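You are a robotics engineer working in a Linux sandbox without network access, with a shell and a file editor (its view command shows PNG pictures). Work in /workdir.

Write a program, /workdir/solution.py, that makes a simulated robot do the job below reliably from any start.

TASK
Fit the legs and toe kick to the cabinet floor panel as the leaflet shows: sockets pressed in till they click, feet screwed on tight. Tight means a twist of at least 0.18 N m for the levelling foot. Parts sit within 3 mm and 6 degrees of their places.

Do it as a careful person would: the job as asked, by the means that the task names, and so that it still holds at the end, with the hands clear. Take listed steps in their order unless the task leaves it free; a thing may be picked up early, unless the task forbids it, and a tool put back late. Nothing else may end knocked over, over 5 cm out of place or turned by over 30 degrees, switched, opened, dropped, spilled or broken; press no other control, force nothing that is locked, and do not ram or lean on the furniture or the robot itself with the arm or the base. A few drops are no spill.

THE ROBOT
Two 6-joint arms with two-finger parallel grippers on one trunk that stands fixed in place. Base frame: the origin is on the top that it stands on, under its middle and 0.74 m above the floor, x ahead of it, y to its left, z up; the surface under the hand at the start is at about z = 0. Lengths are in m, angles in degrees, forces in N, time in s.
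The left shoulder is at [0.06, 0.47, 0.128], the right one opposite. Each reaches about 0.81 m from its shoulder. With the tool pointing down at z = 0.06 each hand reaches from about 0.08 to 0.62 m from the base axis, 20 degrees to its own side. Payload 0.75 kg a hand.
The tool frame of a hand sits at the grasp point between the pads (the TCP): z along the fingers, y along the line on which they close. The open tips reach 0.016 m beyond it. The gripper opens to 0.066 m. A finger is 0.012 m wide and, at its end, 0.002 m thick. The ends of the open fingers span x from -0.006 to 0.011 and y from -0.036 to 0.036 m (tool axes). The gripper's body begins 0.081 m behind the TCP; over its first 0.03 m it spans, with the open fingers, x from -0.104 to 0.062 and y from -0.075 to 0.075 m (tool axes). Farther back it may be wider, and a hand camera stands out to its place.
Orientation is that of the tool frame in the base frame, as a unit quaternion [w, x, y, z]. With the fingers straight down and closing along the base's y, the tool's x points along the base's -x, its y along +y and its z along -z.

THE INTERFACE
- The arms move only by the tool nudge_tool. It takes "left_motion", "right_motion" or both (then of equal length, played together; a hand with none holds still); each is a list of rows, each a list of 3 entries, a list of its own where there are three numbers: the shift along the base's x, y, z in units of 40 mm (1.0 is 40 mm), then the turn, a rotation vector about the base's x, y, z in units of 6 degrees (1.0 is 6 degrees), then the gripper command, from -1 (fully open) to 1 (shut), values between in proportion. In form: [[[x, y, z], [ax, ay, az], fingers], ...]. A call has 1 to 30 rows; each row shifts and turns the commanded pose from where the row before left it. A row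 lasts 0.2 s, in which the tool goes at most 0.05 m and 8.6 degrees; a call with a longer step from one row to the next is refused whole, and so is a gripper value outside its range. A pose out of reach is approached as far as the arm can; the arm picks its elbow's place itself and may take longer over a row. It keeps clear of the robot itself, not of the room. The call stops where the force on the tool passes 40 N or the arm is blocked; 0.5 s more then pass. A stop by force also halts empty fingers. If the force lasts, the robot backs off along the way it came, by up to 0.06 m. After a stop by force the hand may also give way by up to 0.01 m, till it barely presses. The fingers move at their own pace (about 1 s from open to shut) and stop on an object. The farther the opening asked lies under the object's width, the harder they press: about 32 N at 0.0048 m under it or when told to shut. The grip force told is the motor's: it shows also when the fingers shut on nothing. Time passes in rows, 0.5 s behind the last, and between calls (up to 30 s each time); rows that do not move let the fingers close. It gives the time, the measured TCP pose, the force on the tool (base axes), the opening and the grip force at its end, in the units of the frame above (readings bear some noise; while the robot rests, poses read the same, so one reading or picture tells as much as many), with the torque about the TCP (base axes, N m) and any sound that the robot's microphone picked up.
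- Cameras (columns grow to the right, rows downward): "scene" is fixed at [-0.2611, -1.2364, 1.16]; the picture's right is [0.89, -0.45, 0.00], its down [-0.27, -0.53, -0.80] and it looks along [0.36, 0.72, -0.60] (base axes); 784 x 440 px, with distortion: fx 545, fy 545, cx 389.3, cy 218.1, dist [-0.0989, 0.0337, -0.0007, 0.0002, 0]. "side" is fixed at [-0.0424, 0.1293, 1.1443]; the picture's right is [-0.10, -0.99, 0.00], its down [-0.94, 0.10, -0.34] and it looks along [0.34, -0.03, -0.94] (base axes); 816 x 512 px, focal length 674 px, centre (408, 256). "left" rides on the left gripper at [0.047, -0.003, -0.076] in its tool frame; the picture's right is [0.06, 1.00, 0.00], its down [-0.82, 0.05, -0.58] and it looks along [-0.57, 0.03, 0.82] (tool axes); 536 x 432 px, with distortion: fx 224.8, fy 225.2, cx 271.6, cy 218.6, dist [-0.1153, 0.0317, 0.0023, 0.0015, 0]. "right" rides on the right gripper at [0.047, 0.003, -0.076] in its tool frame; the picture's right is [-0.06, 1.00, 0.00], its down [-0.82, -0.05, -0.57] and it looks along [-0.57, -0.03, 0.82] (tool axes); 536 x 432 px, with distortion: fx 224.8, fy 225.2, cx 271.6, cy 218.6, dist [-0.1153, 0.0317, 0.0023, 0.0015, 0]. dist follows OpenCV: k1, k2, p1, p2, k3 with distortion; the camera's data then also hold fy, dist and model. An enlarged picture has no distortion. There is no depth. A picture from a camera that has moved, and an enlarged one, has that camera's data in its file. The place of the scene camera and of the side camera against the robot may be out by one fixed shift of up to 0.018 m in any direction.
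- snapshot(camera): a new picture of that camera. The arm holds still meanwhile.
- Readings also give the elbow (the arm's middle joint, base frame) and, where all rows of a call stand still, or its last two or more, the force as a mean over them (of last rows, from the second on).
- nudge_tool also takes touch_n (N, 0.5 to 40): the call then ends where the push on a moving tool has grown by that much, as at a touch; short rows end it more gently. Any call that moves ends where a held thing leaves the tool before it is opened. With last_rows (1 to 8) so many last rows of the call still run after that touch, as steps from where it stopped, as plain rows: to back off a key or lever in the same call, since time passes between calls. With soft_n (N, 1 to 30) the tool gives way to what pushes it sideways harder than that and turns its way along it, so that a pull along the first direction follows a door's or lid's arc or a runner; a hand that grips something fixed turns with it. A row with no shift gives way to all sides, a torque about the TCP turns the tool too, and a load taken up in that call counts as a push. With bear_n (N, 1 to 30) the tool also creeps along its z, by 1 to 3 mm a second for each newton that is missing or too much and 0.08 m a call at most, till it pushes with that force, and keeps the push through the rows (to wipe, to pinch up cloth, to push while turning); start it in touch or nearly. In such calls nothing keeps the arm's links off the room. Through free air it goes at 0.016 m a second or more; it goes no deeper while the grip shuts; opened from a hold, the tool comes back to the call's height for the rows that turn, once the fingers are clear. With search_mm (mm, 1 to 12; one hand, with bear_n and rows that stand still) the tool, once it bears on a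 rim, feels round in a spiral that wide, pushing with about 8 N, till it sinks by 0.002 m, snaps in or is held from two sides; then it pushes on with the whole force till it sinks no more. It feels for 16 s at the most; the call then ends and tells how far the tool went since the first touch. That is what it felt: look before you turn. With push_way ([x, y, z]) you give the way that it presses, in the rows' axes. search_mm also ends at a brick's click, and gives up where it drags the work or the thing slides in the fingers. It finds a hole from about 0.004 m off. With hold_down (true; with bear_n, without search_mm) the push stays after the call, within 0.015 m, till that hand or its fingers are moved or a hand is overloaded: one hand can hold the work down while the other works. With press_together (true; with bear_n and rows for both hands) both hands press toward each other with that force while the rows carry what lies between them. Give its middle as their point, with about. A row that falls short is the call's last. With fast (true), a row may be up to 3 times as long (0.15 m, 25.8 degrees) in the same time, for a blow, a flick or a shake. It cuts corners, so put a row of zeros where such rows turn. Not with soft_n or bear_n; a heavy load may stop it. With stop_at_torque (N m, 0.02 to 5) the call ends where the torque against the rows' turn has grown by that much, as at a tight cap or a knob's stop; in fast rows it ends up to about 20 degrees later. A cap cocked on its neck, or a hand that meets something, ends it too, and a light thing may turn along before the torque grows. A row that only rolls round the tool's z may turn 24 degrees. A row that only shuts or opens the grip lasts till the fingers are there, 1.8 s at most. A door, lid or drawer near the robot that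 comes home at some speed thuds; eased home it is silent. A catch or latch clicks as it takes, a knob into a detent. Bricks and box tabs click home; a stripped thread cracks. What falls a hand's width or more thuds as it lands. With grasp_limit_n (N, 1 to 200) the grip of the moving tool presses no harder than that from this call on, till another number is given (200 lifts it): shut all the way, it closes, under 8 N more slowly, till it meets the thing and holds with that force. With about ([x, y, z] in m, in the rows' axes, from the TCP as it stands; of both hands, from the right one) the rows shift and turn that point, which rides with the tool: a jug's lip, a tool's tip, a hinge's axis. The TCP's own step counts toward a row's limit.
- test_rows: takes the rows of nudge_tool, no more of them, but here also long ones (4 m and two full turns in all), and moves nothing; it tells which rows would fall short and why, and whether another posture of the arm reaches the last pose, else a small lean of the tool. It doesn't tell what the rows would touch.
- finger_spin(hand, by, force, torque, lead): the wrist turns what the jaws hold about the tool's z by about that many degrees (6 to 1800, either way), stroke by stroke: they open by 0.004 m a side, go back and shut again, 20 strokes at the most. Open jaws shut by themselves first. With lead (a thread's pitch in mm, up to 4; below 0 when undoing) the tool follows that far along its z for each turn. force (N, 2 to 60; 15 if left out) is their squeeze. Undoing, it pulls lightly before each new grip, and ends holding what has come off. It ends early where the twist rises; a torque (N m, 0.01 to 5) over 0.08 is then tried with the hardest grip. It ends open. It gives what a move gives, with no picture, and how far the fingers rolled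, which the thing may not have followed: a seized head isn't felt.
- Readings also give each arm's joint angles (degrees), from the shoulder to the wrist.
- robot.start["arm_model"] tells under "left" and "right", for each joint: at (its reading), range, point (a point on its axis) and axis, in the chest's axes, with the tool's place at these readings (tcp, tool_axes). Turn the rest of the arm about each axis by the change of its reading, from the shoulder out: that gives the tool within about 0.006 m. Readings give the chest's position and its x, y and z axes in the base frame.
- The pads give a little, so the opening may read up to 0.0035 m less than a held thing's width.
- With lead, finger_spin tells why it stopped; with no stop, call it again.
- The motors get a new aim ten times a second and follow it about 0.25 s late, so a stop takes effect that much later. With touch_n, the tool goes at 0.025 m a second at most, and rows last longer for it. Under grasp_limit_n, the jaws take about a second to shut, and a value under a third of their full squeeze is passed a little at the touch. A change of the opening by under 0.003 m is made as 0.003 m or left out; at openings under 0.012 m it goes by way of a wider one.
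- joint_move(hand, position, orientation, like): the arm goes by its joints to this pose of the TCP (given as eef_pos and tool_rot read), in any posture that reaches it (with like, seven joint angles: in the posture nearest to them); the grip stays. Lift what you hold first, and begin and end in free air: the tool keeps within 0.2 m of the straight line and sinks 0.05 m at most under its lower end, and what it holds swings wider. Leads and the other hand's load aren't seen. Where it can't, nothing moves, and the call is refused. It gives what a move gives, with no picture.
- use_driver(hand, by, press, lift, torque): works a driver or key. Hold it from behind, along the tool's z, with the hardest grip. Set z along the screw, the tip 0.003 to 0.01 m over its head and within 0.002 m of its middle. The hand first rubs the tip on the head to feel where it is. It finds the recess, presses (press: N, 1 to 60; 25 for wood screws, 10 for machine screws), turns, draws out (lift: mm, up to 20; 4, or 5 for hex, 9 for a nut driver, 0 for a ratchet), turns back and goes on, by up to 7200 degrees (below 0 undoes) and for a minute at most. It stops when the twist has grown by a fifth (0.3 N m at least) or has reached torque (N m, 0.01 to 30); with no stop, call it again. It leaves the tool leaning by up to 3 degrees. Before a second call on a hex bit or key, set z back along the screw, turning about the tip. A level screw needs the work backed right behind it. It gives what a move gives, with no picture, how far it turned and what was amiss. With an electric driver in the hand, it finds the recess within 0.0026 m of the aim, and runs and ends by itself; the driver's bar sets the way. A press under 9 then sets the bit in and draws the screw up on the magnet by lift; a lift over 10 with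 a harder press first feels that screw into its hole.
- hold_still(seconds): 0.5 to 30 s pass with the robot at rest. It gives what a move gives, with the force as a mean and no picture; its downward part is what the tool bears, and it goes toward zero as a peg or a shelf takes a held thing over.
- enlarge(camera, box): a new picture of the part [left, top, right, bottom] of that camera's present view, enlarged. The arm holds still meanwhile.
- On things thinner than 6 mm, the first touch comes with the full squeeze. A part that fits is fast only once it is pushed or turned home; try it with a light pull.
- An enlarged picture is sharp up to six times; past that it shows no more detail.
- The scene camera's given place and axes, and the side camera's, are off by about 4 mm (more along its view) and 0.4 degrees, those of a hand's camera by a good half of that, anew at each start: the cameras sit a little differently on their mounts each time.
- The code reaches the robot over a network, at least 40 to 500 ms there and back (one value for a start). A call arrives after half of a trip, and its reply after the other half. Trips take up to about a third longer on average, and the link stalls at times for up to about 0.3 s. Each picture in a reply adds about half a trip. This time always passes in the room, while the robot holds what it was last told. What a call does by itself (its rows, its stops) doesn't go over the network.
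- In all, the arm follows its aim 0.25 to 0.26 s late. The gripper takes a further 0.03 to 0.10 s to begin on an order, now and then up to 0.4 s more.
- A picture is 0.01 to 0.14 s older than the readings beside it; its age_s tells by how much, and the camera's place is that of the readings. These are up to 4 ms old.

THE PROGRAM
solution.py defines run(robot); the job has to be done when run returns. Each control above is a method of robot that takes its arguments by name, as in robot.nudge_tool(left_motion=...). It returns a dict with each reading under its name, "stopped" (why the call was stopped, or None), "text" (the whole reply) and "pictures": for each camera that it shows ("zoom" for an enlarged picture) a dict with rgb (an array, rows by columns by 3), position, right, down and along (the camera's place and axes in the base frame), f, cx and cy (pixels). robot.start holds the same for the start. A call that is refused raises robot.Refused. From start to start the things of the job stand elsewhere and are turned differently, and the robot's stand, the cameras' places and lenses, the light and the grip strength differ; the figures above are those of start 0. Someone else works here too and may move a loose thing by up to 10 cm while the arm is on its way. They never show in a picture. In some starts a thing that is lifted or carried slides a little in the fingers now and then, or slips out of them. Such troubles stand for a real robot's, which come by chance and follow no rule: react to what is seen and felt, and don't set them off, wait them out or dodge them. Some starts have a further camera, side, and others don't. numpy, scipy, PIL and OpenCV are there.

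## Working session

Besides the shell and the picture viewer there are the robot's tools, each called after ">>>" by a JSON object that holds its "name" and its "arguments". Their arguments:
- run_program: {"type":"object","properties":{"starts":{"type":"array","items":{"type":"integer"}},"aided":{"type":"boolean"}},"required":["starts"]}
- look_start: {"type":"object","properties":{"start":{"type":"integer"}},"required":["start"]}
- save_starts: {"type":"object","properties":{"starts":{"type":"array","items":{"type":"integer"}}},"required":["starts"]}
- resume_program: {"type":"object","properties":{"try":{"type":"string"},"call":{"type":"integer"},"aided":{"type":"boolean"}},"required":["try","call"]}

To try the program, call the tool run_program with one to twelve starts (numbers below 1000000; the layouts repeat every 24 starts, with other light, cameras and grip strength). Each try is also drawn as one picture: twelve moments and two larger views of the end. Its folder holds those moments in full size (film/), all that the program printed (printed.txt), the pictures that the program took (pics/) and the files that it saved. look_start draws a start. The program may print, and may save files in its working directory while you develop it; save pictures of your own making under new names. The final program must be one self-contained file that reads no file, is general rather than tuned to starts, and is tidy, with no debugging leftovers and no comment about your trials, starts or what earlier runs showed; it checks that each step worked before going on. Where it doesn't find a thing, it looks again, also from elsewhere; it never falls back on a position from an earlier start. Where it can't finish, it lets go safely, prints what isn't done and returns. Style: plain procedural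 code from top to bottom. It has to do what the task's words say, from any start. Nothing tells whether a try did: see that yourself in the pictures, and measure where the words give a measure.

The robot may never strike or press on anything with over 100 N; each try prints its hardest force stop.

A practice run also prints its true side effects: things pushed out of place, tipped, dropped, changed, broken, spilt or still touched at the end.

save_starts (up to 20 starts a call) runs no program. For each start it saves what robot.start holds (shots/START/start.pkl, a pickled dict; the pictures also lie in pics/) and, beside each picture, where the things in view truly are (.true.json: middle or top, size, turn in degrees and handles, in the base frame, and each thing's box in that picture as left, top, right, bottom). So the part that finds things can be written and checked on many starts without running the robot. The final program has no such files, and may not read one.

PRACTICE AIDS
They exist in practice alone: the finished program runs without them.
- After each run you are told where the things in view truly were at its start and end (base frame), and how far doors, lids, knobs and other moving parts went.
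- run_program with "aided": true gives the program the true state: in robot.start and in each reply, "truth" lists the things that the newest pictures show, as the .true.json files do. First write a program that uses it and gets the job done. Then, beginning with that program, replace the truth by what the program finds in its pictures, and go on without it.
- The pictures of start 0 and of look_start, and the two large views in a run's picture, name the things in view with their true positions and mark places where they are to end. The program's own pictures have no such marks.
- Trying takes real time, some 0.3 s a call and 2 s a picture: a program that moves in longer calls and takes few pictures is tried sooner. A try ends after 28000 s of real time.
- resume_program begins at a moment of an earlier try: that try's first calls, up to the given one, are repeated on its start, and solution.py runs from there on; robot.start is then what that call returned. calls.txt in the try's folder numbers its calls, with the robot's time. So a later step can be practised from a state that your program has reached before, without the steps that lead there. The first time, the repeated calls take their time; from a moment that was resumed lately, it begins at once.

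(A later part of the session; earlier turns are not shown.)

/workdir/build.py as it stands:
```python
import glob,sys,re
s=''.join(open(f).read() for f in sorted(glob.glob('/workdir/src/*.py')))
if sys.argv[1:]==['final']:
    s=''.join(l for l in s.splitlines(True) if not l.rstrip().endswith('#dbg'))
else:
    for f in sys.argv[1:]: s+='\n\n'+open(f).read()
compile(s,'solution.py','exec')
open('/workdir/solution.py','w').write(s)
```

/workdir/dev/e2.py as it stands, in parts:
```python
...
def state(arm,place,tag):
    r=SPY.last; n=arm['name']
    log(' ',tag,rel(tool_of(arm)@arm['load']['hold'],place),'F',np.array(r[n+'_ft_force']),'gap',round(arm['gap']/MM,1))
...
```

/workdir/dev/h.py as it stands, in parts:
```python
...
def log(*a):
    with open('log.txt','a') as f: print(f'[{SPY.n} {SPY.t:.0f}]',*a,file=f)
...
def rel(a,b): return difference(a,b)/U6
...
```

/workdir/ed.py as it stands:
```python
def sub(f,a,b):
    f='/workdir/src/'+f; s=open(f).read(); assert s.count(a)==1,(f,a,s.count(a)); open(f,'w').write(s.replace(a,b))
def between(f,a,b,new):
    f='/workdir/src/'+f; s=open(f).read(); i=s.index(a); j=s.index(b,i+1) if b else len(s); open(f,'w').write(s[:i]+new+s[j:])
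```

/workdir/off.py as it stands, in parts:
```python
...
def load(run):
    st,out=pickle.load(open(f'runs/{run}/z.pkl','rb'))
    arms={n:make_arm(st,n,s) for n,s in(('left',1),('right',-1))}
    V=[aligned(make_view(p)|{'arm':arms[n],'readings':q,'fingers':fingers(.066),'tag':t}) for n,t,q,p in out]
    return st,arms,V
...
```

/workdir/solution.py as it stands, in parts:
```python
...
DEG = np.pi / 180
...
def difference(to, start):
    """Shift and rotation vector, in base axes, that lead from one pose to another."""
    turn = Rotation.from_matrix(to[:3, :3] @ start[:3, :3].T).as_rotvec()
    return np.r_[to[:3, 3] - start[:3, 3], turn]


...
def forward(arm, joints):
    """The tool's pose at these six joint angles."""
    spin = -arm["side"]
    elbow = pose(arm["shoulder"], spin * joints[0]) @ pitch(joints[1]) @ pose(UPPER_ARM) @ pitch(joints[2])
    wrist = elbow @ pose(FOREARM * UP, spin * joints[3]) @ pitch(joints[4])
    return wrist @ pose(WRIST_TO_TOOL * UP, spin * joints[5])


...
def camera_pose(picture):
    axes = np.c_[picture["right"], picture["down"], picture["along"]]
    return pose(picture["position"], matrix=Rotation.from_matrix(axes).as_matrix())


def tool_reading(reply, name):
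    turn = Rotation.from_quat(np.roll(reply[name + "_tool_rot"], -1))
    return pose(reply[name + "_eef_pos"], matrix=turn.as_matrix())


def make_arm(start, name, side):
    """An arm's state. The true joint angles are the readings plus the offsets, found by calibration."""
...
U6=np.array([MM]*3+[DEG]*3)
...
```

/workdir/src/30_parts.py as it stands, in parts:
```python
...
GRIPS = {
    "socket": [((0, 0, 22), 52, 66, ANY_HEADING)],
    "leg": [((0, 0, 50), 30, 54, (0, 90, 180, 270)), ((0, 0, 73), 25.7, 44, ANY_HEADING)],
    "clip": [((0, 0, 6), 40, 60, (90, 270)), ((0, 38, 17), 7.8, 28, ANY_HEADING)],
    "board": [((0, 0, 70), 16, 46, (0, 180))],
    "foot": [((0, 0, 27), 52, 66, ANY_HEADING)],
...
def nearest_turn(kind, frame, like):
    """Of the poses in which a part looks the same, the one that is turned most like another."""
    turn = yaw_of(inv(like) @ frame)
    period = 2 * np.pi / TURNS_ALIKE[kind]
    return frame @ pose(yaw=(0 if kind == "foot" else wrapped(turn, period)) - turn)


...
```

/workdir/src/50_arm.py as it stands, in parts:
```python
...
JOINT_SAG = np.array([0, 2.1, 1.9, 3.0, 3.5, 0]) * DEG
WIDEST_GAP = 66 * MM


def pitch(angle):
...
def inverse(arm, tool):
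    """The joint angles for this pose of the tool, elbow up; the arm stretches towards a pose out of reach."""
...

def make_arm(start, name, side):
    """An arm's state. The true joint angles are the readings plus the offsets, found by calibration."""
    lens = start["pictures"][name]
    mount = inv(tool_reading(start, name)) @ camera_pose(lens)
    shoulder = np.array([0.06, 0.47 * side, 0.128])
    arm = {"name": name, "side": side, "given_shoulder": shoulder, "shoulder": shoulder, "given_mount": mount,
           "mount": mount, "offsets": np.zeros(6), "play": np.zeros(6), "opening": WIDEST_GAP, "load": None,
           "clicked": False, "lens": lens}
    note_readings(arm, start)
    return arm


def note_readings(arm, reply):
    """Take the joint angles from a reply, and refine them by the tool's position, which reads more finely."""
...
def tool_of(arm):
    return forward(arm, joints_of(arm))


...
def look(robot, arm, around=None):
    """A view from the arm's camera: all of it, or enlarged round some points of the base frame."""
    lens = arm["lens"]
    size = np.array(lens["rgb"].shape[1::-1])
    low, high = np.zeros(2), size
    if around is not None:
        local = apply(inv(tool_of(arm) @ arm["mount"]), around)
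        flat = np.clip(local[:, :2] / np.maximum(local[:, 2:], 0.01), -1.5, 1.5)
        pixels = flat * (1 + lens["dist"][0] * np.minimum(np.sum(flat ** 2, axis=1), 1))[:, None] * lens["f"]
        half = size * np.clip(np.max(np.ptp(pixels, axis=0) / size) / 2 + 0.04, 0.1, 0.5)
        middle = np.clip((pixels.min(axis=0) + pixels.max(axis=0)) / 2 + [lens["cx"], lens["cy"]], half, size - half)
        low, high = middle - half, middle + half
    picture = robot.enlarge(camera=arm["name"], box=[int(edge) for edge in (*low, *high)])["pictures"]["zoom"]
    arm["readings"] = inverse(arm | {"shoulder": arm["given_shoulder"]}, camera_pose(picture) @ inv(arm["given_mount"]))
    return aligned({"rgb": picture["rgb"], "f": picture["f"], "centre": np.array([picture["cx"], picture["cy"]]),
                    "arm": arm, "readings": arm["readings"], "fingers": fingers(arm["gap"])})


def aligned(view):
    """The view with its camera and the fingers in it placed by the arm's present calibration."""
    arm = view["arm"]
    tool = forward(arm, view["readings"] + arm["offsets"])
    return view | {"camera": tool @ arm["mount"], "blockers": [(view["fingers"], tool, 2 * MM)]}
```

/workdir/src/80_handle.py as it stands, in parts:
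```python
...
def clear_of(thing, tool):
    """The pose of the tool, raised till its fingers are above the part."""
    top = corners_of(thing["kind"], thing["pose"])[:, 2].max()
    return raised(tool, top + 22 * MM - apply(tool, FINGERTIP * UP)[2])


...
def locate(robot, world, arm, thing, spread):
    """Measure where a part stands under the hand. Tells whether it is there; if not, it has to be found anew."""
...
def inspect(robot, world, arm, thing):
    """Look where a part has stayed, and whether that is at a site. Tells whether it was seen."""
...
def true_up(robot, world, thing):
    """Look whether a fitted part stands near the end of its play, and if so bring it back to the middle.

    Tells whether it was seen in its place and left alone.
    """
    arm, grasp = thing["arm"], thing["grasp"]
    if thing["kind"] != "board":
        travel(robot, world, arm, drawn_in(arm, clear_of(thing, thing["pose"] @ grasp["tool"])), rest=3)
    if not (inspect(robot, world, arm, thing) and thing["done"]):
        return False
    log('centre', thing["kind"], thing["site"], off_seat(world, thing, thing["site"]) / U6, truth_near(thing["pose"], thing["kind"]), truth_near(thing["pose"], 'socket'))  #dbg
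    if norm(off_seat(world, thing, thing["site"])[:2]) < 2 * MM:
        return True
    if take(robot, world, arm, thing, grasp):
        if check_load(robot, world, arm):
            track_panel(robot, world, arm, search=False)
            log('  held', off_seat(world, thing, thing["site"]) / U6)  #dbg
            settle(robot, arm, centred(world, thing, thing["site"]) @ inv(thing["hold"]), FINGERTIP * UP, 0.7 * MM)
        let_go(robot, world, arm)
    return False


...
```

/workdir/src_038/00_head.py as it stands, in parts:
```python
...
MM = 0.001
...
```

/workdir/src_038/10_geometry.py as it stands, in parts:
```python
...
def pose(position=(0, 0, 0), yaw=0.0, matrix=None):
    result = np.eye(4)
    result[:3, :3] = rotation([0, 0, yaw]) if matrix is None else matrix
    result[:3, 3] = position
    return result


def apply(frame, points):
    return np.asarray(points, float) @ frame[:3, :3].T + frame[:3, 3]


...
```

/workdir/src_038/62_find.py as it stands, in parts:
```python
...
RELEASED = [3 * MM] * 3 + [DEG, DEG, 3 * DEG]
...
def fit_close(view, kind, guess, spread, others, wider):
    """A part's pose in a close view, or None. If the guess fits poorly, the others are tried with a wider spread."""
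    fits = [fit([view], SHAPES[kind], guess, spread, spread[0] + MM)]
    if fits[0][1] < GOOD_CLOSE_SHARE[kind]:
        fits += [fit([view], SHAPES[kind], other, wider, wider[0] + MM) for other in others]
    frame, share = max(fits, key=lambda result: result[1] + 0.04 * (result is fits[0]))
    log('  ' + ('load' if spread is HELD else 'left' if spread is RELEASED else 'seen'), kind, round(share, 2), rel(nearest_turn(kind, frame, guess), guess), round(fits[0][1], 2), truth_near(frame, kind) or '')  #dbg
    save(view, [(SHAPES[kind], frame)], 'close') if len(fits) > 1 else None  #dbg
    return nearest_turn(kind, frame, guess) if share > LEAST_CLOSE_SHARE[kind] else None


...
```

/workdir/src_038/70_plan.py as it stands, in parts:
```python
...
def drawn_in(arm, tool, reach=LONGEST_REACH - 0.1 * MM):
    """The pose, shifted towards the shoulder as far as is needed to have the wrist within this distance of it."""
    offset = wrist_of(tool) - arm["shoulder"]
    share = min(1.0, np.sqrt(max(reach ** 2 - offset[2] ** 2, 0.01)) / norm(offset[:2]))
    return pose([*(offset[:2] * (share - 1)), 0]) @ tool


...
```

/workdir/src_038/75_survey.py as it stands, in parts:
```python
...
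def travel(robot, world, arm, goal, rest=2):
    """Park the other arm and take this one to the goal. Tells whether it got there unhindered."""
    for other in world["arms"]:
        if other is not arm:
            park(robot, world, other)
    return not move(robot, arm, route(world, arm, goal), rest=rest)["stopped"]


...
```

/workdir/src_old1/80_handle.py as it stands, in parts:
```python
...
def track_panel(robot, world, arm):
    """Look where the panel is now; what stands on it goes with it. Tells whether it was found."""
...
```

```bash
cd /workdir; cat > e.py <<'EOF'
from ed import *
sub('62_find.py','''    return nearest_turn(kind, frame, guess) if share''','''    if kind == "board":
        # A close view runs along the board and hardly tells where its ends are, so the guess stands in that direction.
        spot = np.array(GRIPS[kind][0][0]) * MM
        frame = frame @ pose((apply(inv(frame) @ guess, spot) - spot) * [1, 0, 0])
    return nearest_turn(kind, frame, guess) if share''')
sub('50_arm.py','''    picture = robot.enlarge(''','''    t0 = tool_of(arm)  #dbg
    picture = robot.enlarge(''')
sub('50_arm.py','''    return aligned({"rgb"''','''    log('  crept', rel(tool_of(arm), t0)) if norm(rel(tool_of(arm), t0)[:3]) > 0.5 else None  #dbg
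    return aligned({"rgb"''')
EOF
python e.py; sed -i "s/^    if 'step' in world.*//" dev/m.py; python build.py dev/h.py dev/m.py; ls runs/038_start106/ck77*; echo "038_start106 775" > resume.txt
```

```text
runs/038_start106/ck775.pkl
```

>>> {"name": "resume_program", "arguments": {"try": "038_start106", "call": 775, "aided": true}}

```text
start 106: the program ran to its end; ended at 1921 s after 91 calls; force stops 0; side effects: none; picture: runs/039_start106/film.png
truly, at the start (base frame, m): cabinet floor panel middle [0.293, 0.052, 0.009], turned 180.0 degrees; square leg middle [0.367, -0.301, 0.044], turned -21.0 degrees; square leg middle [0.442, -0.138, 0.044], turned -42.0 degrees; square leg middle [0.201, -0.137, 0.044], turned 33.0 degrees; square leg middle [0.206, -0.255, 0.044], turned 119.0 degrees; toe kick clip middle [0.419, 0.339, 0.015], turned -146.0 degrees; toe kick clip middle [0.387, 0.239, 0.015], turned -81.0 degrees; toe kick board middle [0.423, 0.513, 0.046], turned -2.0 degrees; leg socket middle [0.173, 0.278, 0.018], turned 95.0 degrees; levelling foot middle [0.199, -0.377, 0.018], turned -108.0 degrees; leg socket middle [0.216, 0.438, 0.018], turned -153.0 degrees; levelling foot middle [0.347, -0.162, 0.018], turned -136.0 degrees; leg socket middle [0.297, 0.279, 0.018], turned -117.0 degrees; levelling foot middle [0.536, -0.363, 0.018], turned -61.0 degrees; leg socket middle [0.511, 0.396, 0.018], turned 64.0 degrees; levelling foot middle [0.418, -0.408, 0.018], turned -13.0 degrees
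truly, at the end (base frame, m): cabinet floor panel middle [0.295, 0.053, 0.009], turned 180.0 degrees; square leg middle [0.421, 0.15, 0.068], turned 88.0 degrees; square leg middle [0.17, 0.041, 0.068], turned 0.0 degrees; square leg middle [0.42, 0.04, 0.068], turned 90.0 degrees; square leg middle [0.171, 0.151, 0.068], turned 178.0 degrees; toe kick clip middle [0.171, 0.028, 0.059], turned -180.0 degrees; toe kick clip middle [0.421, 0.027, 0.059], turned -179.0 degrees; toe kick board middle [0.296, -0.007, 0.064], turned 180.0 degrees; leg socket middle [0.17, 0.041, 0.027], turned 90.0 degrees; levelling foot middle [0.42, 0.04, 0.108], turned 27.0 degrees; leg socket middle [0.42, 0.04, 0.027], turned 180.0 degrees; levelling foot middle [0.17, 0.041, 0.108], turned -90.0 degrees; leg socket middle [0.171, 0.151, 0.027], turned 180.0 degrees; levelling foot middle [0.171, 0.151, 0.108], turned 28.0 degrees; leg socket middle [0.421, 0.15, 0.027], turned 0.0 degrees; levelling foot middle [0.421, 0.15, 0.108], turned 122.0 degrees
```

```bash
cd /workdir; grep -vE 'checkpoint|left foot' runs/039_start106/log.txt | cut -c1-200 | sed 's/  */ /g'
```

```text
[777 1755] crept [ 0.89 0.67 -0.22 -0.01 -0.03 -0.04]
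[778 1755] panel True 0.98 0.74 [-0.45 -0.18 -0.03 0.13 -0.01 0.07]
[778 1755] centre foot 2 [ 0.2 0.16 -9.31 0. 0.02 -0. ] ([0.421, 0.15, 0.108], 122.0, 0, [0.09, 0.126]) ([0.421, 0.15, 0.027], 0.0, 0, [0.009, 0.044])
[780 1760] crept [ 0.28 0.39 -0.44 0.07 -0.02 0.03]
[781 1760] panel True 0.99 0.58 [ 0.54 0.22 -0.06 -0.09 0.02 0.04]
[781 1760] centre foot 0 [-0.13 0.09 -8.95 0.09 -0. 0. ] ([0.42, 0.04, 0.108], 25.0, 0, [0.09, 0.126]) ([0.42, 0.04, 0.027], 180.0, 0, [0.009, 0.044])
[783 1767] crept [ 1.31 1.02 -0.24 0.06 -0.07 -0.04]
[784 1767] panel True 0.99 0.7 [-0.66 -0.45 -0.13 0.04 0.01 0.08]
[784 1767] centre foot 1 [ 0.09 -0.23 -8.93 0.05 -0.02 -0. ] ([0.17, 0.042, 0.108], -92.0, 0, [0.09, 0.126]) ([0.17, 0.041, 0.027], 90.0, 0, [0.009, 0.044])
[786 1772] crept [ 1.62 0.67 -0.15 -0.04 -0.1 -0.07]
[787 1772] panel True 1.0 0.68 [ 0.04 -0.19 -0.09 0.07 -0.05 -0.01]
[787 1772] centre foot 3 [ 0.35 -0.11 -8.66 -0.02 0.04 -0. ] ([0.171, 0.151, 0.108], 28.0, 0, [0.09, 0.126]) ([0.171, 0.151, 0.027], 180.0, 0, [0.009, 0.044])
[789 1776] crept [ 2.41 0.12 -0.2 -0.01 -0.04 -0. ]
[789 1776] across 1.27 [ 2.73 0.85 -1.95 0.1 0.63 0.15] [0.94 0.99 1.03 1.04 1.26 1.27 1.06 1.02 1.03] ([0.292, -0.006, 0.064], 179.0, 0, [0.018, 0.11])
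[790 1776] panel True 0.78 0.6 [ 0.24 0.03 0.39 -0.02 -0. -0.05]
[790 1776] panel True 0.78 0.6 [ 0.24 0.03 0.39 -0.02 0. -0.05]
[790 1776] panel True 0.78 0.6 [ 0.24 0.03 0.39 -0.02 0. -0.05]
[790 1776] panel True 0.29 0.15 [ 334.2 -165.19 0.26 0.04 0.04 -88.62]
[790 1776] panel True 0.12 0.09 [ 99.07 -127.77 -0.37 -0.03 0.05 5.45]
[790 1776] centre board 0 [-3.42 -0.79 -2.37 0.01 0.04 0.2 ] ([0.292, -0.006, 0.064], 179.0, 0, [0.018, 0.11]) ([0.17, 0.041, 0.027], 90.0, 0, [0.009, 0.044])
[792 1782] crept [ 2.12 0.09 -0.48 -0.06 0.05 0.02]
[792 1782] across 1.3 [-0.57 0.17 -0.13 0.11 0.14 -0.31] [1. 1.03 1.29 1.3 1.3 1.29 1.03 1.01 1.01] ([0.292, -0.006, 0.064], 179.0, 0, [0.018, 0.11])
[794 1787] crept [ 1.8 -1.32 -0.2 -0.03 0.13 0. ]
[794 1787] seen board 0.83 [ 1.73 2.34 0.57 -0.05 -0.02 0.04] 0.83 ([0.292, -0.006, 0.064], 179.0, 0, [0.018, 0.11])
[796 1791] settle [ 1.83 -2.52 -5.84] [0.16 0.13 0.13] [-0.3 0.55 0.38 0.09 -0.07 -0.15]
[797 1793] settle [-1.18 0.56 -5.29] [ 0.51 -0.01 -0.14] [-0.12 0.55 0.14 -0.09 -0.07 0.2 ]
[798 1794] settle [-1.8 1.71 -3.16] [ 0.57 0.25 -0.25] [ 0.3 0.55 0.38 -0.09 -0.01 0.05]
[799 1796] settle [-0.92 0.27 -0.11] [ 0.03 0.08 -0.2 ] [ 0.3 0.44 0.38 -0.03 0.03 -0.2 ]
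[800 1798] gap 15.6 [ 0.6 0.28 -0.9 0.12 -0.01 0.19]
[801 1798] crept [ 2.04 -1.46 -0.08 -0.05 0.09 -0.07]
[801 1798] load board 0.78 [ 0.39 0.75 1.55 -0.41 0.77 -0.1 ] 0.78 ([0.292, -0.006, 0.064], 179.0, 0, [0.018, 0.11])
[802 1798] panel False 1.21 0.93 [-0.08 0.62 -0.47 -0.03 0.06 -0.01]
[802 1798] held [-1.81 0.06 -0.02 -0.44 0.84 -0.24]
[802 1798] settle [ 1.81 -0.05 0. ] [ 0. -0. 0.24] [ 0.3 0.44 0.38 -0.03 0.03 -0.2 ]
[803 1801] settle [ 3.95 -1.42 -0.07] [-0.04 0.13 0.19] [ 0.11 0.55 -0.38 -0.09 0.07 0.2 ]
[804 1802] settle [ 3.16 -0.67 -0.11] [-0.32 0.2 0.33] [-0.3 0.55 -0.38 0.09 0.07 -0.2 ]
[805 1804] settle [ 2.38 0.15 -0.14] [-0.15 0.16 0.25] [-0.3 0.55 -0.38 0.09 0.07 -0.2 ]
[806 1805] settle [ 0.56 1.03 -0.07] [0.03 0.49 0.01] [-0.25 0.41 -0.14 -0.09 -0.07 0.2 ]
[807 1807] settle [ 0.45 1.16 -0.09] [0.04 0.5 0.01] [-0.25 0.38 -0.08 -0.09 0.07 0.2 ]
[812 1818] crept [ 2.07 0.5 -0.48 -0.02 -0.03 -0.04]
[812 1818] across 1.32 [-0.46 2.74 -2. 0.17 0.41 0.34] [1.04 1.07 1.1 1.15 1.32 1.16 1.11 1.08 1.07] ([0.296, -0.008, 0.064], 180.0, 0, [0.018, 0.11])
[813 1818] panel True 0.99 0.6 [-0.05 -1.02 0.09 0.05 -0.03 -0.03]
[815 1824] crept [ 1.23 0.94 -0.18 0.05 0.01 0.01]
[816 1824] panel True 1.0 0.73 [ 0.6 0.84 0.17 -0.02 0.01 0.05]
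[816 1824] centre foot 2 [ 0.11 0.16 -8.77 0. 0. -0. ] ([0.421, 0.15, 0.108], 122.0, 0, [0.09, 0.126]) ([0.421, 0.15, 0.027], 0.0, 0, [0.009, 0.044])
[818 1830] crept [ 0.21 0.44 -0.16 0.05 -0.05 -0.02]
[819 1830] panel True 0.98 0.65 [-0.02 -0.16 -0.23 0. -0.03 0.01]
[819 1830] centre foot 0 [-0.28 0.12 -8.7 0. 0.03 0. ] ([0.42, 0.04, 0.108], 27.0, 0, [0.09, 0.126]) ([0.42, 0.04, 0.027], 180.0, 0, [0.009, 0.044])
[821 1836] crept [ 1.32 0.75 -0.44 0.01 -0.01 -0.04]
[822 1836] panel True 1.0 0.71 [-0.69 -0.34 0.02 -0.02 0.07 0.05]
[822 1836] centre foot 1 [-0.05 -0.38 -9.1 0.02 -0.04 -0. ] ([0.17, 0.041, 0.108], -90.0, 0, [0.09, 0.126]) ([0.17, 0.041, 0.027], 90.0, 0, [0.009, 0.044])
[824 1841] crept [ 1.64 0.63 -0.29 0.04 -0.02 0.01]
[825 1841] panel True 1.06 0.82 [ 0.1 0.12 1.06 0.01 -0.12 -0.02]
[825 1841] centre foot 3 [ 0.3 -0.27 -9.51 0.01 0.08 -0. ] ([0.171, 0.151, 0.108], 28.0, 0, [0.09, 0.126]) ([0.171, 0.151, 0.027], 180.0, 0, [0.009, 0.044])
[827 1846] crept [ 2.48 0.3 -0.47 -0.05 -0.01 0.01]
[827 1846] across 1.31 [-0.25 0.53 -1.35 0.14 0.47 -0.06] [0.98 1.01 1.03 1.09 1.31 1.09 1.06 1.04 1. ] ([0.296, -0.008, 0.064], 180.0, 0, [0.018, 0.11])
[828 1846] panel True 0.74 0.57 [ 0.23 -0.24 -0.99 0.01 0.08 -0.15]
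[828 1846] panel True 0.73 0.56 [ 0.23 -0.25 -1. 0. 0.08 -0.16]
[828 1846] panel True 0.73 0.56 [ 0.23 -0.25 -1. 0. 0.08 -0.16]
[828 1846] panel True 0.1 0.06 [ 100.79 -111.92 -1.02 -0. 0.08 4.62]
[828 1846] panel True 0.34 0.17 [ 335.94 -165.17 -0.92 0.05 0.07 -87.2 ]
[828 1846] centre board 0 [ 0.79 -2.07 -2.29 -0. -0. 0.54] ([0.296, -0.008, 0.064], 180.0, 0, [0.018, 0.11]) ([0.17, 0.041, 0.027], 90.0, 0, [0.009, 0.044])
[830 1851] crept [ 2.2 0.26 -0.24 -0.04 -0.03 -0.01]
[830 1851] across 1.32 [-0.37 0.14 0.34 0.11 0.14 -0.22] [1. 1.03 1.07 1.3 1.31 1.32 1.08 1.04 1. ] ([0.296, -0.008, 0.064], 180.0, 0, [0.018, 0.11])
[832 1857] crept [ 2.1 -1.25 -0.18 -0. 0.1 -0.05]
[832 1857] seen board 0.81 [-1.18 2.11 1.31 -0.02 0.04 -0.06] 0.81 ([0.296, -0.008, 0.064], 180.0, 0, [0.018, 0.11])
[833 1860] settle [ 3.12 -1.91 -0.38] [-0.15 -0. 0.12] [-0.07 -0.55 0.38 -0.03 -0.07 -0.2 ]
[834 1861] settle [ 1.67 -0.69 -2.77] [0.33 0.03 0.16] [-0.3 0.55 -0.38 -0.03 0.07 -0.11]
[835 1863] settle [ 0.53 1.38 -0.5 ] [0.4 0.03 0.14] [-0.3 0.55 -0.38 -0.09 0.07 0.2 ]
[836 1864] settle [-0.77 1.34 -0.68] [-0.13 0.11 0.14] [-0.29 -0.08 0.38 -0.08 -0.07 0.2 ]
[837 1866] settle [-0.87 1.67 -0.59] [-0.05 0.15 -0.35] [-0.3 -0.08 0.37 0.09 0.07 -0.16]
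[838 1868] settle [ 0.26 -1.29 -0.33] [-0.82 -0.22 -0.38] [-0.27 -0.1 0.35 0.09 -0.07 -0.2 ]
[840 1871] gap 15.6 [-0.13 1.04 0.24 0.81 0.21 0.08]
[841 1871] crept [ 2.25 -1.32 -0.22 -0.03 0.1 -0.02]
[841 1871] load board 0.84 [ 0.49 1.16 0.91 -0.74 0.92 -0.05] 0.84 ([0.296, -0.007, 0.064], 180.0, 0, [0.018, 0.11])
[842 1871] panel False 1.25 0.96 [-0.38 0.75 -0.25 -0.01 0.01 0.09]
[842 1871] held [ 2.3 -0.94 0.31 -0.74 1.01 0.1 ]
[842 1871] settle [-2.3 0.94 0. ] [ 0. 0. -0.1] [-0.27 -0.1 0.34 0.09 -0.07 -0.2 ]
[843 1874] settle [-0.06 -0.3 -0.22] [-0.01 0.11 -0.12] [-0.3 0.55 -0.38 0.09 0.07 -0.2 ]
[847 1882] crept [ 2.13 0.51 -0.35 -0.03 0.06 0.02]
[847 1882] across 1.34 [-1.45 2.1 -2.21 0.1 0.25 0.12] [1.03 1.09 1.12 1.34 1.33 1.14 1.1 1.09 1.06] ([0.296, -0.007, 0.064], 180.0, 0, [0.018, 0.11])
[848 1882] panel True 0.76 0.58 [ 0.2 -0.89 0.32 0. -0.02 -0.07]
[848 1882] panel True 0.75 0.58 [ 0.2 -0.9 0.32 0. -0.02 -0.08]
[848 1882] panel True 0.75 0.58 [ 0.2 -0.89 0.33 0. -0.02 -0.08]
[848 1882] panel True 0.16 0.09 [ 98.1 -110.37 0.27 0.02 -0.02 -0.41]
[848 1882] panel True 0.38 0.18 [ 338.73 -167.39 -0.09 -0.06 0.02 -88.52]
[850 1890] crept [ 1.02 0.37 -0.2 0.03 -0.04 -0.03]
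[851 1890] panel True 0.99 0.74 [0.6 0.36 0.02 0.01 0. 0.13]
[851 1890] centre foot 2 [ 0.08 0.04 -9.02 0. -0. -0. ] ([0.421, 0.15, 0.108], 122.0, 0, [0.09, 0.126]) ([0.421, 0.15, 0.027], 0.0, 0, [0.009, 0.044])
[854 1895] panel True 0.99 0.66 [ 0.08 -0.38 0.09 0.03 0.01 0.1 ]
[854 1895] centre foot 0 [-0.24 0.18 -8.91 -0.03 -0.01 -0. ] ([0.42, 0.04, 0.108], 27.0, 0, [0.09, 0.126]) ([0.42, 0.04, 0.027], 180.0, 0, [0.009, 0.044])
[856 1902] crept [ 1.41 0.54 -0.2 -0. -0.07 -0.08]
[857 1902] panel True 1.0 0.7 [-0.54 0.32 -0.2 -0.06 -0.01 -0.04]
[857 1902] centre foot 1 [-0.12 -0.49 -8.97 0.02 0. -0. ] ([0.17, 0.041, 0.108], -90.0, 0, [0.09, 0.126]) ([0.17, 0.041, 0.027], 90.0, 0, [0.009, 0.044])
[859 1906] crept [ 1.42 0.5 -0.03 -0.03 -0.02 0.06]
[860 1906] panel True 1.02 0.78 [-0.31 -0.24 1.33 0.01 -0.05 -0.04]
[860 1906] centre foot 3 [ 0.24 -0.21 -9.8 0.01 0.05 -0. ] ([0.171, 0.151, 0.108], 28.0, 0, [0.09, 0.126]) ([0.171, 0.151, 0.027], 180.0, 0, [0.009, 0.044])
[862 1911] crept [ 2.26 0.55 -0.6 -0.05 0.02 0.01]
[862 1911] across 1.24 [ 0.1 0.43 -1.59 0.19 0.43 0.04] [0.95 1.01 1.04 1.08 1.24 1.09 1.01 1.03 0.99] ([0.296, -0.007, 0.064], 180.0, 0, [0.018, 0.11])
[863 1911] panel True 0.75 0.58 [ 0.23 0.05 -1.42 0.03 0.04 -0.19]
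[863 1911] panel True 0.74 0.57 [ 0.23 0.06 -1.43 0.03 0.03 -0.19]
[863 1911] panel True 0.74 0.57 [ 0.22 0.06 -1.42 0.03 0.03 -0.2 ]
[863 1911] panel True 0.15 0.08 [ 97.93 -108.86 -1.15 0.02 0.04 -0.8 ]
[863 1911] panel True 0.28 0.15 [ 338.19 -165.63 -1.2 0.04 -0.01 -83.42]
[863 1911] centre board 0 [ 0.87 -1.16 -2.13 -0.01 0.01 0.55] ([0.296, -0.007, 0.064], 180.0, 0, [0.018, 0.11]) ([0.17, 0.041, 0.027], 90.0, 0, [0.009, 0.044])
[866 1921] END [np.int64(4), np.int64(4), np.int64(2), np.int64(1), np.int64(4)]
```

>>> {"name": "save_starts", "arguments": {"starts": [106,105,107]}}

```text
shots/106: start.pkl, pics/000_scene.true.json, pics/000_right.true.json, pics/000_left.true.json, pics/000_side.true.json
shots/105: start.pkl, pics/000_scene.true.json, pics/000_right.true.json, pics/000_left.true.json, pics/000_side.true.json
shots/107: start.pkl, pics/000_scene.true.json, pics/000_right.true.json, pics/000_left.true.json, pics/000_side.true.json
```

```bash
cd /workdir; cat > d9.py <<'EOF'
import glob,pickle,numpy as np
from solution import *
np.set_printoptions(suppress=True,precision=2,linewidth=200)
for d in sorted(glob.glob('shots/*/start.pkl'),key=lambda s:int(s.split('/')[1])):
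    s=pickle.load(open(d,'rb')); out=[]
    for name,side in (('left',1),('right',-1)):
        a=make_arm(s,name,side); j=np.delete(s[name+'_joint angles'],2)*DEG
        out.append(difference(tool_reading(s,name),forward(a,j))/U6)
    print(d.split('/')[1],*out,np.array(s['chest position'])*1000)
print([k for k in s]); print(s['chest axes']); print(s['arm_model']['left'])
EOF
python d9.py 2>&1 | cut -c1-1200 | (head -14; echo ...; tail -22)
```

```text
0 [ 0.42 -0.1   0.24 -0.04 -0.07  0.06] [ 0.12 -0.56 -0.3  -0.15  0.03 -0.16] [ -0.   -0.1 128.1]
1 [-0.15  0.09 -0.01 -0.07  0.07 -0.04] [ 0.22 -0.04 -0.41 -0.08 -0.04 -0.04] [  0.2  -0.  128.1]
2 [-0.09 -0.04  0.26  0.03 -0.15  0.08] [ 0.02  0.05  0.26  0.04 -0.03 -0.05] [  0.    0.1 128. ]
3 [ 0.17  0.15  0.57 -0.06 -0.08  0.06] [-0.26 -0.35  0.28 -0.02  0.03 -0.07] [ -0.    0.1 127.9]
4 [-0.02  0.13 -0.17  0.11 -0.05  0.08] [ 0.04 -0.08 -0.23 -0.01  0.05 -0.09] [ -0.   -0.  127.8]
5 [-0.2  -0.26  0.27 -0.04 -0.07 -0.01] [-0.14  0.09  0.33  0.01  0.06 -0.01] [ -0.1  -0.1 128.1]
6 [ 0.46  0.05 -0.02  0.05 -0.06  0.07] [ 0.38 -0.3  -0.04 -0.01 -0.05 -0.09] [  0.1   0.1 128.2]
7 [-0.11 -0.19  0.26 -0.07 -0.04  0.07] [ 0.25 -0.04  0.46  0.09 -0.02 -0.04] [  0.1   0.1 127.9]
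8 [ 0.18 -0.01  0.54 -0.   -0.11 -0.04] [-0.03 -0.26  0.01 -0.03  0.02 -0.04] [ -0.    0.1 128.1]
9 [-0.14 -0.15  0.52  0.02 -0.13 -0.03] [ 0.3  -0.2   0.46  0.06 -0.16 -0.09] [ -0.    0.1 128. ]
10 [ 0.01 -0.3   0.15  0.04 -0.05  0.06] [-0.48  0.02  0.07  0.03  0.04  0.04] [  0.   -0.  128.2]
11 [ 0.29  0.12 -0.1   0.03  0.02  0.08] [-0.52  0.06  0.28 -0.06  0.03 -0.06] [  0.   -0.1 127.9]
12 [-0.24 -0.27 -0.3   0.    0.01 -0.04] [ 0.16 -0.1  -0.07 -0.01 -0.05 -0.11] [  0.1   0.1 128. ]
13 [ 0.04  0.16  0.15  0.04 -0.05  0.07] [ 0.01  0.11 -0.44 -0.03 -0.07 -0.01] [  0.1   0.1 128.1]
...
0.18 -0.03  0.1  -0.07 -0.03] [-0.25  0.06  0.32 -0.01  0.06  0.  ] [  0.1   0.1 128. ]
700009 [ 0.02 -0.38 -0.15  0.01 -0.08 -0.03] [-0.21  0.43 -0.28 -0.07 -0.04 -0.06] [ -0.   -0.1 127.9]
789012 [ 0.17  0.27 -0.02 -0.02  0.05  0.06] [-0.18 -0.11  0.39 -0.01 -0.05 -0.1 ] [  0.1   0.  128. ]
800010 [ 0.24  0.02  0.04  0.07 -0.04 -0.04] [ 0.34 -0.12  0.22 -0.02 -0.03 -0.16] [ -0.1   0.  128.1]
890123 [ 0.47  0.32  0.15  0.02 -0.06  0.07] [-0.22  0.15 -0.3  -0.13  0.01 -0.05] [  0.2   0.1 128. ]
900011 [ 0.   -0.16  0.01  0.03  0.01  0.08] [ 0.24 -0.08  0.34  0.02 -0.04 -0.16] [  0.1  -0.1 128. ]
['stopped', 'text', 'time', 'left_eef_pos', 'left_tool_rot', 'left_ft_force', 'left_ft_torque', 'left_finger_gap', 'left_finger_force', 'left_joint angles', 'left_elbow', 'right_eef_pos', 'right_tool_rot', 'right_ft_force', 'right_ft_torque', 'right_finger_gap', 'right_finger_force', 'right_joint angles', 'right_elbow', 'chest position', 'chest axes', 'pictures', 'arm_model']
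[[1.0, -0.0002, 0.0], [0.0002, 1.0, 0.0], [0.0, 0.0, 1.0]]
{'at': [49.78, 4.65, 0.0, 81.99, 0.13, 94.5, 49.53], 'range': [[-175.0, 175.0], [-104.0, 70.0], [0.0, 0.0], [2.0, 178.0], [-175.0, 175.0], [-105.0, 126.0], [-175.0, 175.0]], 'point': [[0.06, 0.47, -0.048], [0.06, 0.47, 0.0], [0.06, 0.47, 0.0], [0.114, 0.4061, 0.2942], [0.2429, 0.2537, 0.306], [0.3074, 0.1774, 0.3118], [0.3059, 0.1789, 0.2071]], 'axis': [[0.0, 0.0, -1.0], [0.7636, 0.6457, 0.0], [0.0, 0.0, 0.0], [0.7636, 0.6457, 0.0], [-0.6445, 0.7623, -0.0587], [0.7637, 0.6456, -0.0023], [0.0145, -0.0136, 0.9998]], 'slides': [False, False, False, False, False, False, False], 'tcp': [0.3046, 0.1801, 0.1121], 'tool_axes': [[-0.9999, 0.0037, 0.0137], [0.0039, 0.9999, 0.0135], [-0.0137, 0.0136, -0.9998]]}
```

```bash
cd /workdir; ls runs/038_start106/pics | head -5; ls runs/038_start106/pics | wc -l; cat runs/038_start106/pics/$(ls runs/038_start106/pics | grep json | sed -n 8p); echo; head -5 runs/038_start106/calls.txt; cat > d10.py <<'EOF'
import glob,pickle,json,re,sys,numpy as np
from solution import *
np.set_printoptions(suppress=True,precision=2,linewidth=200)
for d in sorted(glob.glob('runs/038_*')):
    M=pickle.load(open(d+'/moves.pkl','rb')); cks=sorted(glob.glob(d+'/ck*.pkl'),key=lambda s:int(re.findall(r'ck(\d+)',s)[0]))
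    w=pickle.load(open(cks[0],'rb')); n0=int(re.findall(r'ck(\d+)',cks[0])[0])
    pics={int(re.findall(r'/(\d+)_',f.split('pics')[1])[0]):f for f in glob.glob(d+'/pics/*.json')}
    for a in w['arms']:
        A,b,rot=[],[],[]
        for m in M:
            if m[1]==a['name'] and m[0]>n0 and m[0]+1 in pics:
                p=json.load(open(pics[m[0]+1])); cam=camera_pose(p)
                tool=forward(a|{'shoulder':a['given_shoulder']},m[6]-a['offsets'])
                df=difference(cam,tool@a['given_mount'])/U6
                if norm(df[:3])<8: A.append(np.c_[np.eye(3),tool[:3,:3]]); b.append(df[:3]); rot.append(df[3:])
        if not A: print(d,'none',len(pics)); continue
        A=np.concatenate(A); b=np.concatenate(b); x=np.linalg.solve(A.T@A+.01*np.eye(6),A.T@b)
        print(d[9:],a['name'],len(b)//3,'rms',np.sqrt((b**2).mean()*3).round(2),'max',norm(b.reshape(-1,3),axis=1).max().round(1),'fit',x,'res',np.sqrt(((b-A@x)**2).mean()*3).round(2),'mount',a['given_mount'][:3,3]/MM,np.std(rot,axis=0))
EOF
python d10.py
```

```text
000_left.json
000_left.png
000_right.json
000_right.png
000_scene.json
420
{"position": [0.2474, 0.137, 0.2111], "right": [0.8363, 0.5473, -0.0336], "down": [0.3619, -0.5048, 0.7837], "along": [0.412, -0.6675, -0.6202], "f": 201.2, "cx": 273.3, "cy": 221.2, "age_s": 0.089}
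1 3.4 s nudge_tool
2 7.5 s nudge_tool
3 8.0 s enlarge
4 15.2 s nudge_tool
5 15.6 s enlarge
runs/038_start105 none 200
runs/038_start105 none 200
runs/038_start106 none 207
runs/038_start106 none 207
runs/038_start107 none 149
runs/038_start107 none 149
runs/038_start108 none 162
runs/038_start108 none 162
start110 left 1 rms 6.67 max 6.7 fit [-0.51  1.04 -3.11  1.04 -0.41  3.12] res 0.03 mount [ 48.25  -3.67 -76.  ] [0. 0. 0.]
runs/038_start110 none 155
runs/038_start113 none 165
runs/038_start113 none 165
runs/038_start114 none 162
runs/038_start114 none 162
runs/038_start115 none 151
runs/038_start115 none 151
runs/038_start116 none 161
runs/038_start116 none 161
runs/038_start117 none 159
runs/038_start117 none 159
runs/038_start97 none 153
runs/038_start97 none 153
runs/038_start98 none 161
runs/038_start98 none 161
```

```bash
cd /workdir; ls runs/038_start106/pics | sed -n 7,14p; grep -c enlarge runs/038_start106/calls.txt; python - <<'EOF'
s=open('/workdir/d10.py').read()
a=s.index('    pics={'); b=s.index('    for a in w')
s=s[:a]+'''    en=[int(l.split()[0]) for l in open(d+'/calls.txt') if 'enlarge' in l]; fs=sorted(glob.glob(d+'/pics/*zoom*.json')); assert len(en)==len(fs),(len(en),len(fs)); pics=dict(zip(en,fs))
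'''+s[b:]
open('/workdir/d10.py','w').write(s)
EOF
python d10.py
```

```text
000_side.json
000_side.png
004_zoom.json
004_zoom.png
007_zoom.json
007_zoom.png
010_zoom.json
010_zoom.png
206
start105 left 37 rms 1.49 max 2.4 fit [1.44 0.01 0.29 1.21 0.1  0.4 ] res 0.3 mount [ 45.84  -2.94 -75.94] [0.07 0.05 0.04]
start105 right 67 rms 0.63 max 1.5 fit [ 0.09  0.5  -0.15  0.15 -0.52  0.01] res 0.29 mount [ 46.9    3.37 -75.6 ] [0.07 0.06 0.03]
start106 left 93 rms 1.77 max 3.0 fit [ 1.34 -0.53  0.28  1.11  0.65  0.38] res 0.24 mount [ 45.93  -3.54 -75.93] [0.05 0.06 0.04]
start106 right 26 rms 0.78 max 1.1 fit [ 0.14  0.44  0.    0.15 -0.66 -0.02] res 0.27 mount [ 46.94   3.37 -75.49] [0.03 0.04 0.04]
start107 left 55 rms 1.31 max 2.2 fit [ 0.21  1.09  0.26  0.49 -1.1   0.27] res 0.24 mount [ 46.56  -1.72 -75.79] [0.03 0.03 0.04]
start107 right 20 rms 0.67 max 1.1 fit [-0.39  0.1  -0.72 -0.48  0.12 -0.72] res 0.27 mount [ 47.54   2.76 -75.61] [0.04 0.05 0.04]
start108 left 47 rms 1.42 max 2.4 fit [ 1.3  -0.16  0.51  1.34 -0.04  0.61] res 0.25 mount [ 45.74  -2.79 -75.93] [0.06 0.06 0.04]
start108 right 40 rms 0.6 max 0.9 fit [ 0.08  0.44  0.46  0.05 -0.45  0.44] res 0.25 mount [ 47.02   3.25 -75.48] [0.07 0.06 0.03]
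start110 left 46 rms 1.54 max 2.4 fit [-1.04 -0.58  0.04 -1.17  0.84  0.26] res 0.4 mount [ 48.25  -3.67 -76.  ] [0.1  0.05 0.05]
start110 right 36 rms 0.56 max 1.6 fit [ 0.14 -0.39 -0.39  0.06  0.35 -0.44] res 0.35 mount [ 46.96   2.44 -75.46] [0.09 0.06 0.03]
start113 left 41 rms 1.51 max 2.4 fit [-0.34 -1.48  0.29 -0.24  1.34  0.6 ] res 0.24 mount [ 47.33  -4.15 -76.14] [0.07 0.07 0.04]
start113 right 50 rms 0.53 max 1.2 fit [ 0.46 -0.21 -0.03  0.43  0.21 -0.01] res 0.22 mount [ 46.6    2.67 -75.5 ] [0.03 0.03 0.04]
start114 left 56 rms 1.28 max 2.4 fit [ 0.88  0.76  0.26  0.88 -0.97 -0.03] res 0.25 mount [ 46.16  -1.87 -75.52] [0.08 0.09 0.04]
start114 right 25 rms 0.46 max 0.7 fit [-0.11  0.38 -0.7  -0.08 -0.13 -0.71] res 0.24 mount [ 47.18   3.06 -75.53] [0.04 0.05 0.03]
start115 left 53 rms 1.24 max 2.6 fit [ 1.29 -0.11  0.07  1.28 -0.08  0.38] res 0.25 mount [ 45.82  -2.83 -76.11] [0.09 0.12 0.03]
start115 right 22 rms 0.71 max 1.2 fit [ 0.01  0.39  0.01 -0.04 -0.55 -0.32] res 0.28 mount [ 47.07   3.36 -75.22] [0.1  0.05 0.03]
start116 left 49 rms 1.74 max 2.8 fit [ 0.52 -1.46  0.21  0.25  1.48  0.1 ] res 0.22 mount [ 46.81  -4.33 -75.73] [0.07 0.09 0.04]
start116 right 37 rms 0.79 max 1.3 fit [ 0.49  0.12 -0.21  0.67 -0.31 -0.12] res 0.25 mount [ 46.33   3.16 -75.6 ] [0.07 0.07 0.04]
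start117 left 29 rms 1.54 max 2.4 fit [ 0.64  1.1   0.14  0.74 -1.33 -0.05] res 0.27 mount [ 47.73  -1.58 -74.68] [0.03 0.03 0.04]
start117 right 53 rms 0.62 max 1.1 fit [-0.38  0.27 -0.15 -0.47 -0.14 -0.09] res 0.24 mount [ 47.49   2.97 -75.59] [0.06 0.04 0.04]
start97 left 57 rms 1.31 max 2.2 fit [ 1.1  -0.67  0.24  0.97  0.88  0.35] res 0.25 mount [ 46.05  -3.71 -75.92] [0.06 0.07 0.03]
start97 right 22 rms 0.61 max 0.9 fit [ 0.25  0.34 -0.07  0.21 -0.36  0.09] res 0.21 mount [ 46.77   3.2  -75.71] [0.03 0.04 0.03]
start98 left 38 rms 1.87 max 2.6 fit [-0.68  1.17 -0.07 -0.45 -1.54 -0.26] res 0.26 mount [ 47.94  -1.36 -75.27] [0.04 0.05 0.04]
start98 right 47 rms 0.74 max 1.5 fit [-0.48 -0.16 -0.08 -0.7   0.18 -0.21] res 0.26 mount [ 47.7    2.63 -75.39] [0.04 0.05 0.03]
```

```bash
cd /workdir; cat > e.py <<'EOF'
from ed import *
sub('50_arm.py','''WIDEST_GAP = 66 * MM
''','''WIDEST_GAP = 66 * MM
LEFT_CAMERA_PLACE = np.array([47, -2.85, -75.55]) * MM
''')
between('50_arm.py','def make_arm(','''    note_readings(arm, start)''','''def make_arm(start, name, side):
    """An arm's state. The true joint angles are the readings plus the offsets, found by calibration.

    The place that a picture gives for its camera is out by one fixed shift in the base frame.
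    """
    lens, tool = start["pictures"][name], tool_reading(start, name)
    mount = pose(LEFT_CAMERA_PLACE * [1, side, 1], matrix=(inv(tool) @ camera_pose(lens))[:3, :3])
    shoulder = np.array([0.06, 0.47 * side, 0.128])
    arm = {"name": name, "side": side, "given_shoulder": shoulder, "shoulder": shoulder, "given_mount": mount,
           "mount": mount, "offsets": np.zeros(6), "play": np.zeros(6), "opening": WIDEST_GAP, "load": None,
           "clicked": False, "lens": lens, "lens_shift": lens["position"] - (tool @ mount)[:3, 3]}
''')
sub('50_arm.py','''    arm["readings"] = inverse(arm | {"shoulder": arm["given_shoulder"]}, camera_pose(picture) @ inv(arm["given_mount"]))
''','''    tool = pose(-arm["lens_shift"]) @ camera_pose(picture) @ inv(arm["given_mount"])
    arm["readings"] = inverse(arm | {"shoulder": arm["given_shoulder"]}, tool)
''')
sub('50_arm.py','[:3]) > 0.5 else','[:3]) > 0.8 else')
sub('80_handle.py','''    if thing["kind"] != "board":
        travel(robot, world, arm, drawn_in(arm, clear_of(thing, thing["pose"] @ grasp["tool"])), rest=3)
    if not (inspect(robot, world, arm, thing) and thing["done"]):
        return False
''','''    if thing["kind"] == "board" and not (inspect(robot, world, arm, thing) and thing["done"]):
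        return False
    travel(robot, world, arm, drawn_in(arm, clear_of(thing, thing["pose"] @ grasp["tool"])), rest=3)
    track_panel(robot, world, arm)
    if not locate(robot, world, arm, thing, RELEASED):
        return False
''')
EOF
python e.py; python build.py dev/h.py dev/m.py; python lg.py 038_start105 315 372 checkpoint found '   in ' | cut -c1-330; python lg.py 038_start105 539 545 checkpoint found | cut -c1-200;  python lg.py 038_start106 58 66 checkpoint found | tail -4| cut -c1-200; python lg.py 038_start106 150 160 checkpoint found | tail -9| cut -c1-200; python lg.py 038_start110 115 121 checkpoint found | tail -4| cut -c1-200;  python lg.py 038_start97 59 64 checkpoint found | tail -4| cut -c1-200
```

```text
[317 632] inserted leg True True 0.5 misses 0 force 9
[320 636] left leg 0.7 [0.5 -0.7 -1.7 -0.4 0 0] 0.7
[321 636] panel True 1.0 0.8 [0.3 -0.1 0.6 0 0 0]
[321 636] seated leg 2 True [-0.3 0.6 0.3 0 0.1 -0.2] None
[321 636] plan leg 8.6 3.2 right 0 0 [0.2 -0.4 0.] [0.1 0 0.]
[323 644] seen leg 0.8 [0.2 0.2 0.1 0. 0 0.5] 0.8
[324 646] settle [0 0.9 -10.4] [0 0 -0.3] [0 0.5 0.3 0 0 0.2]
[325 647] settle [0.9 0.9 -9.9] [0 -0.1 -0.3] [0.3 0.5 0.3 0 0 0.2]
[326 648] settle [1. 0.9 -9.8] [0 -0.1 -0.3] [0.3 0.5 0.3 0 0 0.2]
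[326 648] lost leg [0.2 -0.4 0.]
[326 648] look again at [0.2 -0.4 0.]
[333 670] plan leg 8.7 6.5 right 8 0 [0.2 -0.4 0.] [0.1 0 0.]
[335 683] seen leg 0.7 [-0.1 0.2 0.7 0 0 -0.7] 0.7
[336 686] settle [-0.4 0 -11.9] [0 -0.1 -0.2] [-0.1 0.5 0.3 0 0 0.2]
[337 686] settle [-0.3 0.1 -11.8] [0 -0.1 -0.1] [0.3 0.5 0.3 0 0 0.2]
[337 686] lost leg [0.2 -0.4 0.]
[337 686] look again at [0.2 -0.4 0.]
[344 708] plan leg 8.6 6.9 right 8 0 [0.2 -0.4 0.] [0.1 0 0.]
[347 726] seen leg 0.7 [0.6 -0.9 1.1 0 0 -0.1] 0.7
[348 728] settle [-0.2 0 -8.0] [0 0.2 -0.2] [-0.3 0.5 0.3 0 0 0.2]
[349 729] settle [0 0 -7.9] [0 0.2 -0.2] [-0.3 0.5 0.3 0 0 0.2]
[349 729] lost leg [0.2 -0.4 0.]
[349 729] look again at [0.2 -0.4 0.]
[357 752] plan leg 8.7 8.1 right 0 5 [0.2 -0.4 -0.] [0.2 0 0]
[359 769] seen leg 0.7 [0.8 0 1.5 0 0 -0.1] 0.7
[360 771] settle [0.6 1.3 -1.6] [0 0 0] [0.3 0.5 0.3 0 0 0.2]
[361 772] settle [0 -1.6 -1.1] [-0.2 0.1 -0.6] [-0.3 0.4 0.3 0 0 -0.2]
[362 774] settle [0.2 -0.7 -1.0] [0 0.1 0] [-0.3 0.4 0.2 0 0 0.2]
[363 775] gap 24.0 [-0.3 0.2 0.9 -0.2 -0.1 -0.5]
[366 784] load leg 0.7 [-0.1 0 0.2 0.1 -0.7 0.2] 0.7
[367 786] settle [1.4 -0.6 -0.5] [-0.2 0.1 0.2] [-0.3 0.5 0.3 0 0 -0.2]
[368 787] down [-0.8 1.1 -0.1 0.1 0 0.1]
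[371 790] left leg 0.7 [0.4 0 0 0 -0.1 0] 0.7
[371 790] plan leg 0 0 left 0 0 [0.2 0. 0] [0.3 0 0]
[539 1095] panel True 0.9 0.4 [0.5 0 0 0 0 0]
[539 1095] seated board 0 True [1.7 2.7 -1.1 0 0 0.2] None
[539 1095] plan foot 0 0 right 0 0 [0.5 -0.4 0.] [0.3 -0.1 0.1]
[541 1103] seen foot 0 [0 -0.1 0 0. 0 0.] 0
[541 1103] lost foot [0.5 -0.4 0.]
[541 1103] look again at [0.5 -0.4 0.]
[62 161] plan socket 0 0 left 0 0 [0.1 0.2 -0.] [0.4 0.1 0]
[65 183] seen socket 0.1 [-4.4 -0.3 0 0. 0 3.4] 0.1
[65 183] lost socket [0.1 0.2 -0.]
[65 183] look again at [0.1 0.2 -0.]
[153 348] panel True 1.2 0.9 [-0.1 0.2 0.3 0 0 0]
[153 348] seated socket 3 True [0.3 -0.1 0 0.1 0 0] None
[153 348] plan socket 1.3 1.3 left 0 0 [0.2 0.4 -0.] [0.4 0 0]
[156 358] seen socket 0.7 [0 -0.4 0.8 0 0 0.3] 0.7
[157 361] settle [0.1 -1.6 -8.5] [0 0. -0.3] [0.3 0.5 0.3 0 0 0.2]
[158 362] settle [-0.1 -1.6 -7.4] [0. 0 -0.3] [0.3 0.5 0.3 0 0 0.2]
[159 363] settle [0 -1.7 -7.2] [0 0 -0.3] [0.3 0.5 0.3 0 0 0.2]
[159 363] lost socket [0.2 0.4 -0.]
[159 363] look again at [0.2 0.4 -0.]
[119 253] plan socket 0 0 left 0 0 [0.3 0.3 -0.] [0.3 0 0]
[121 260] seen socket 0 [0.3 0.3 0 0 0 0.1] 0
[121 260] lost socket [0.3 0.3 -0.]
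[121 260] look again at [0.3 0.3 -0.]
[61 132] plan socket 0 0 left 0 0 [0.5 0.4 0.] [0.2 0.2 0]
[64 152] seen socket 0 [0.5 0.5 0.1 0. 0 0.8] 0
[64 152] lost socket [0.5 0.4 0.]
[64 152] look again at [0.5 0.4 0.]
```

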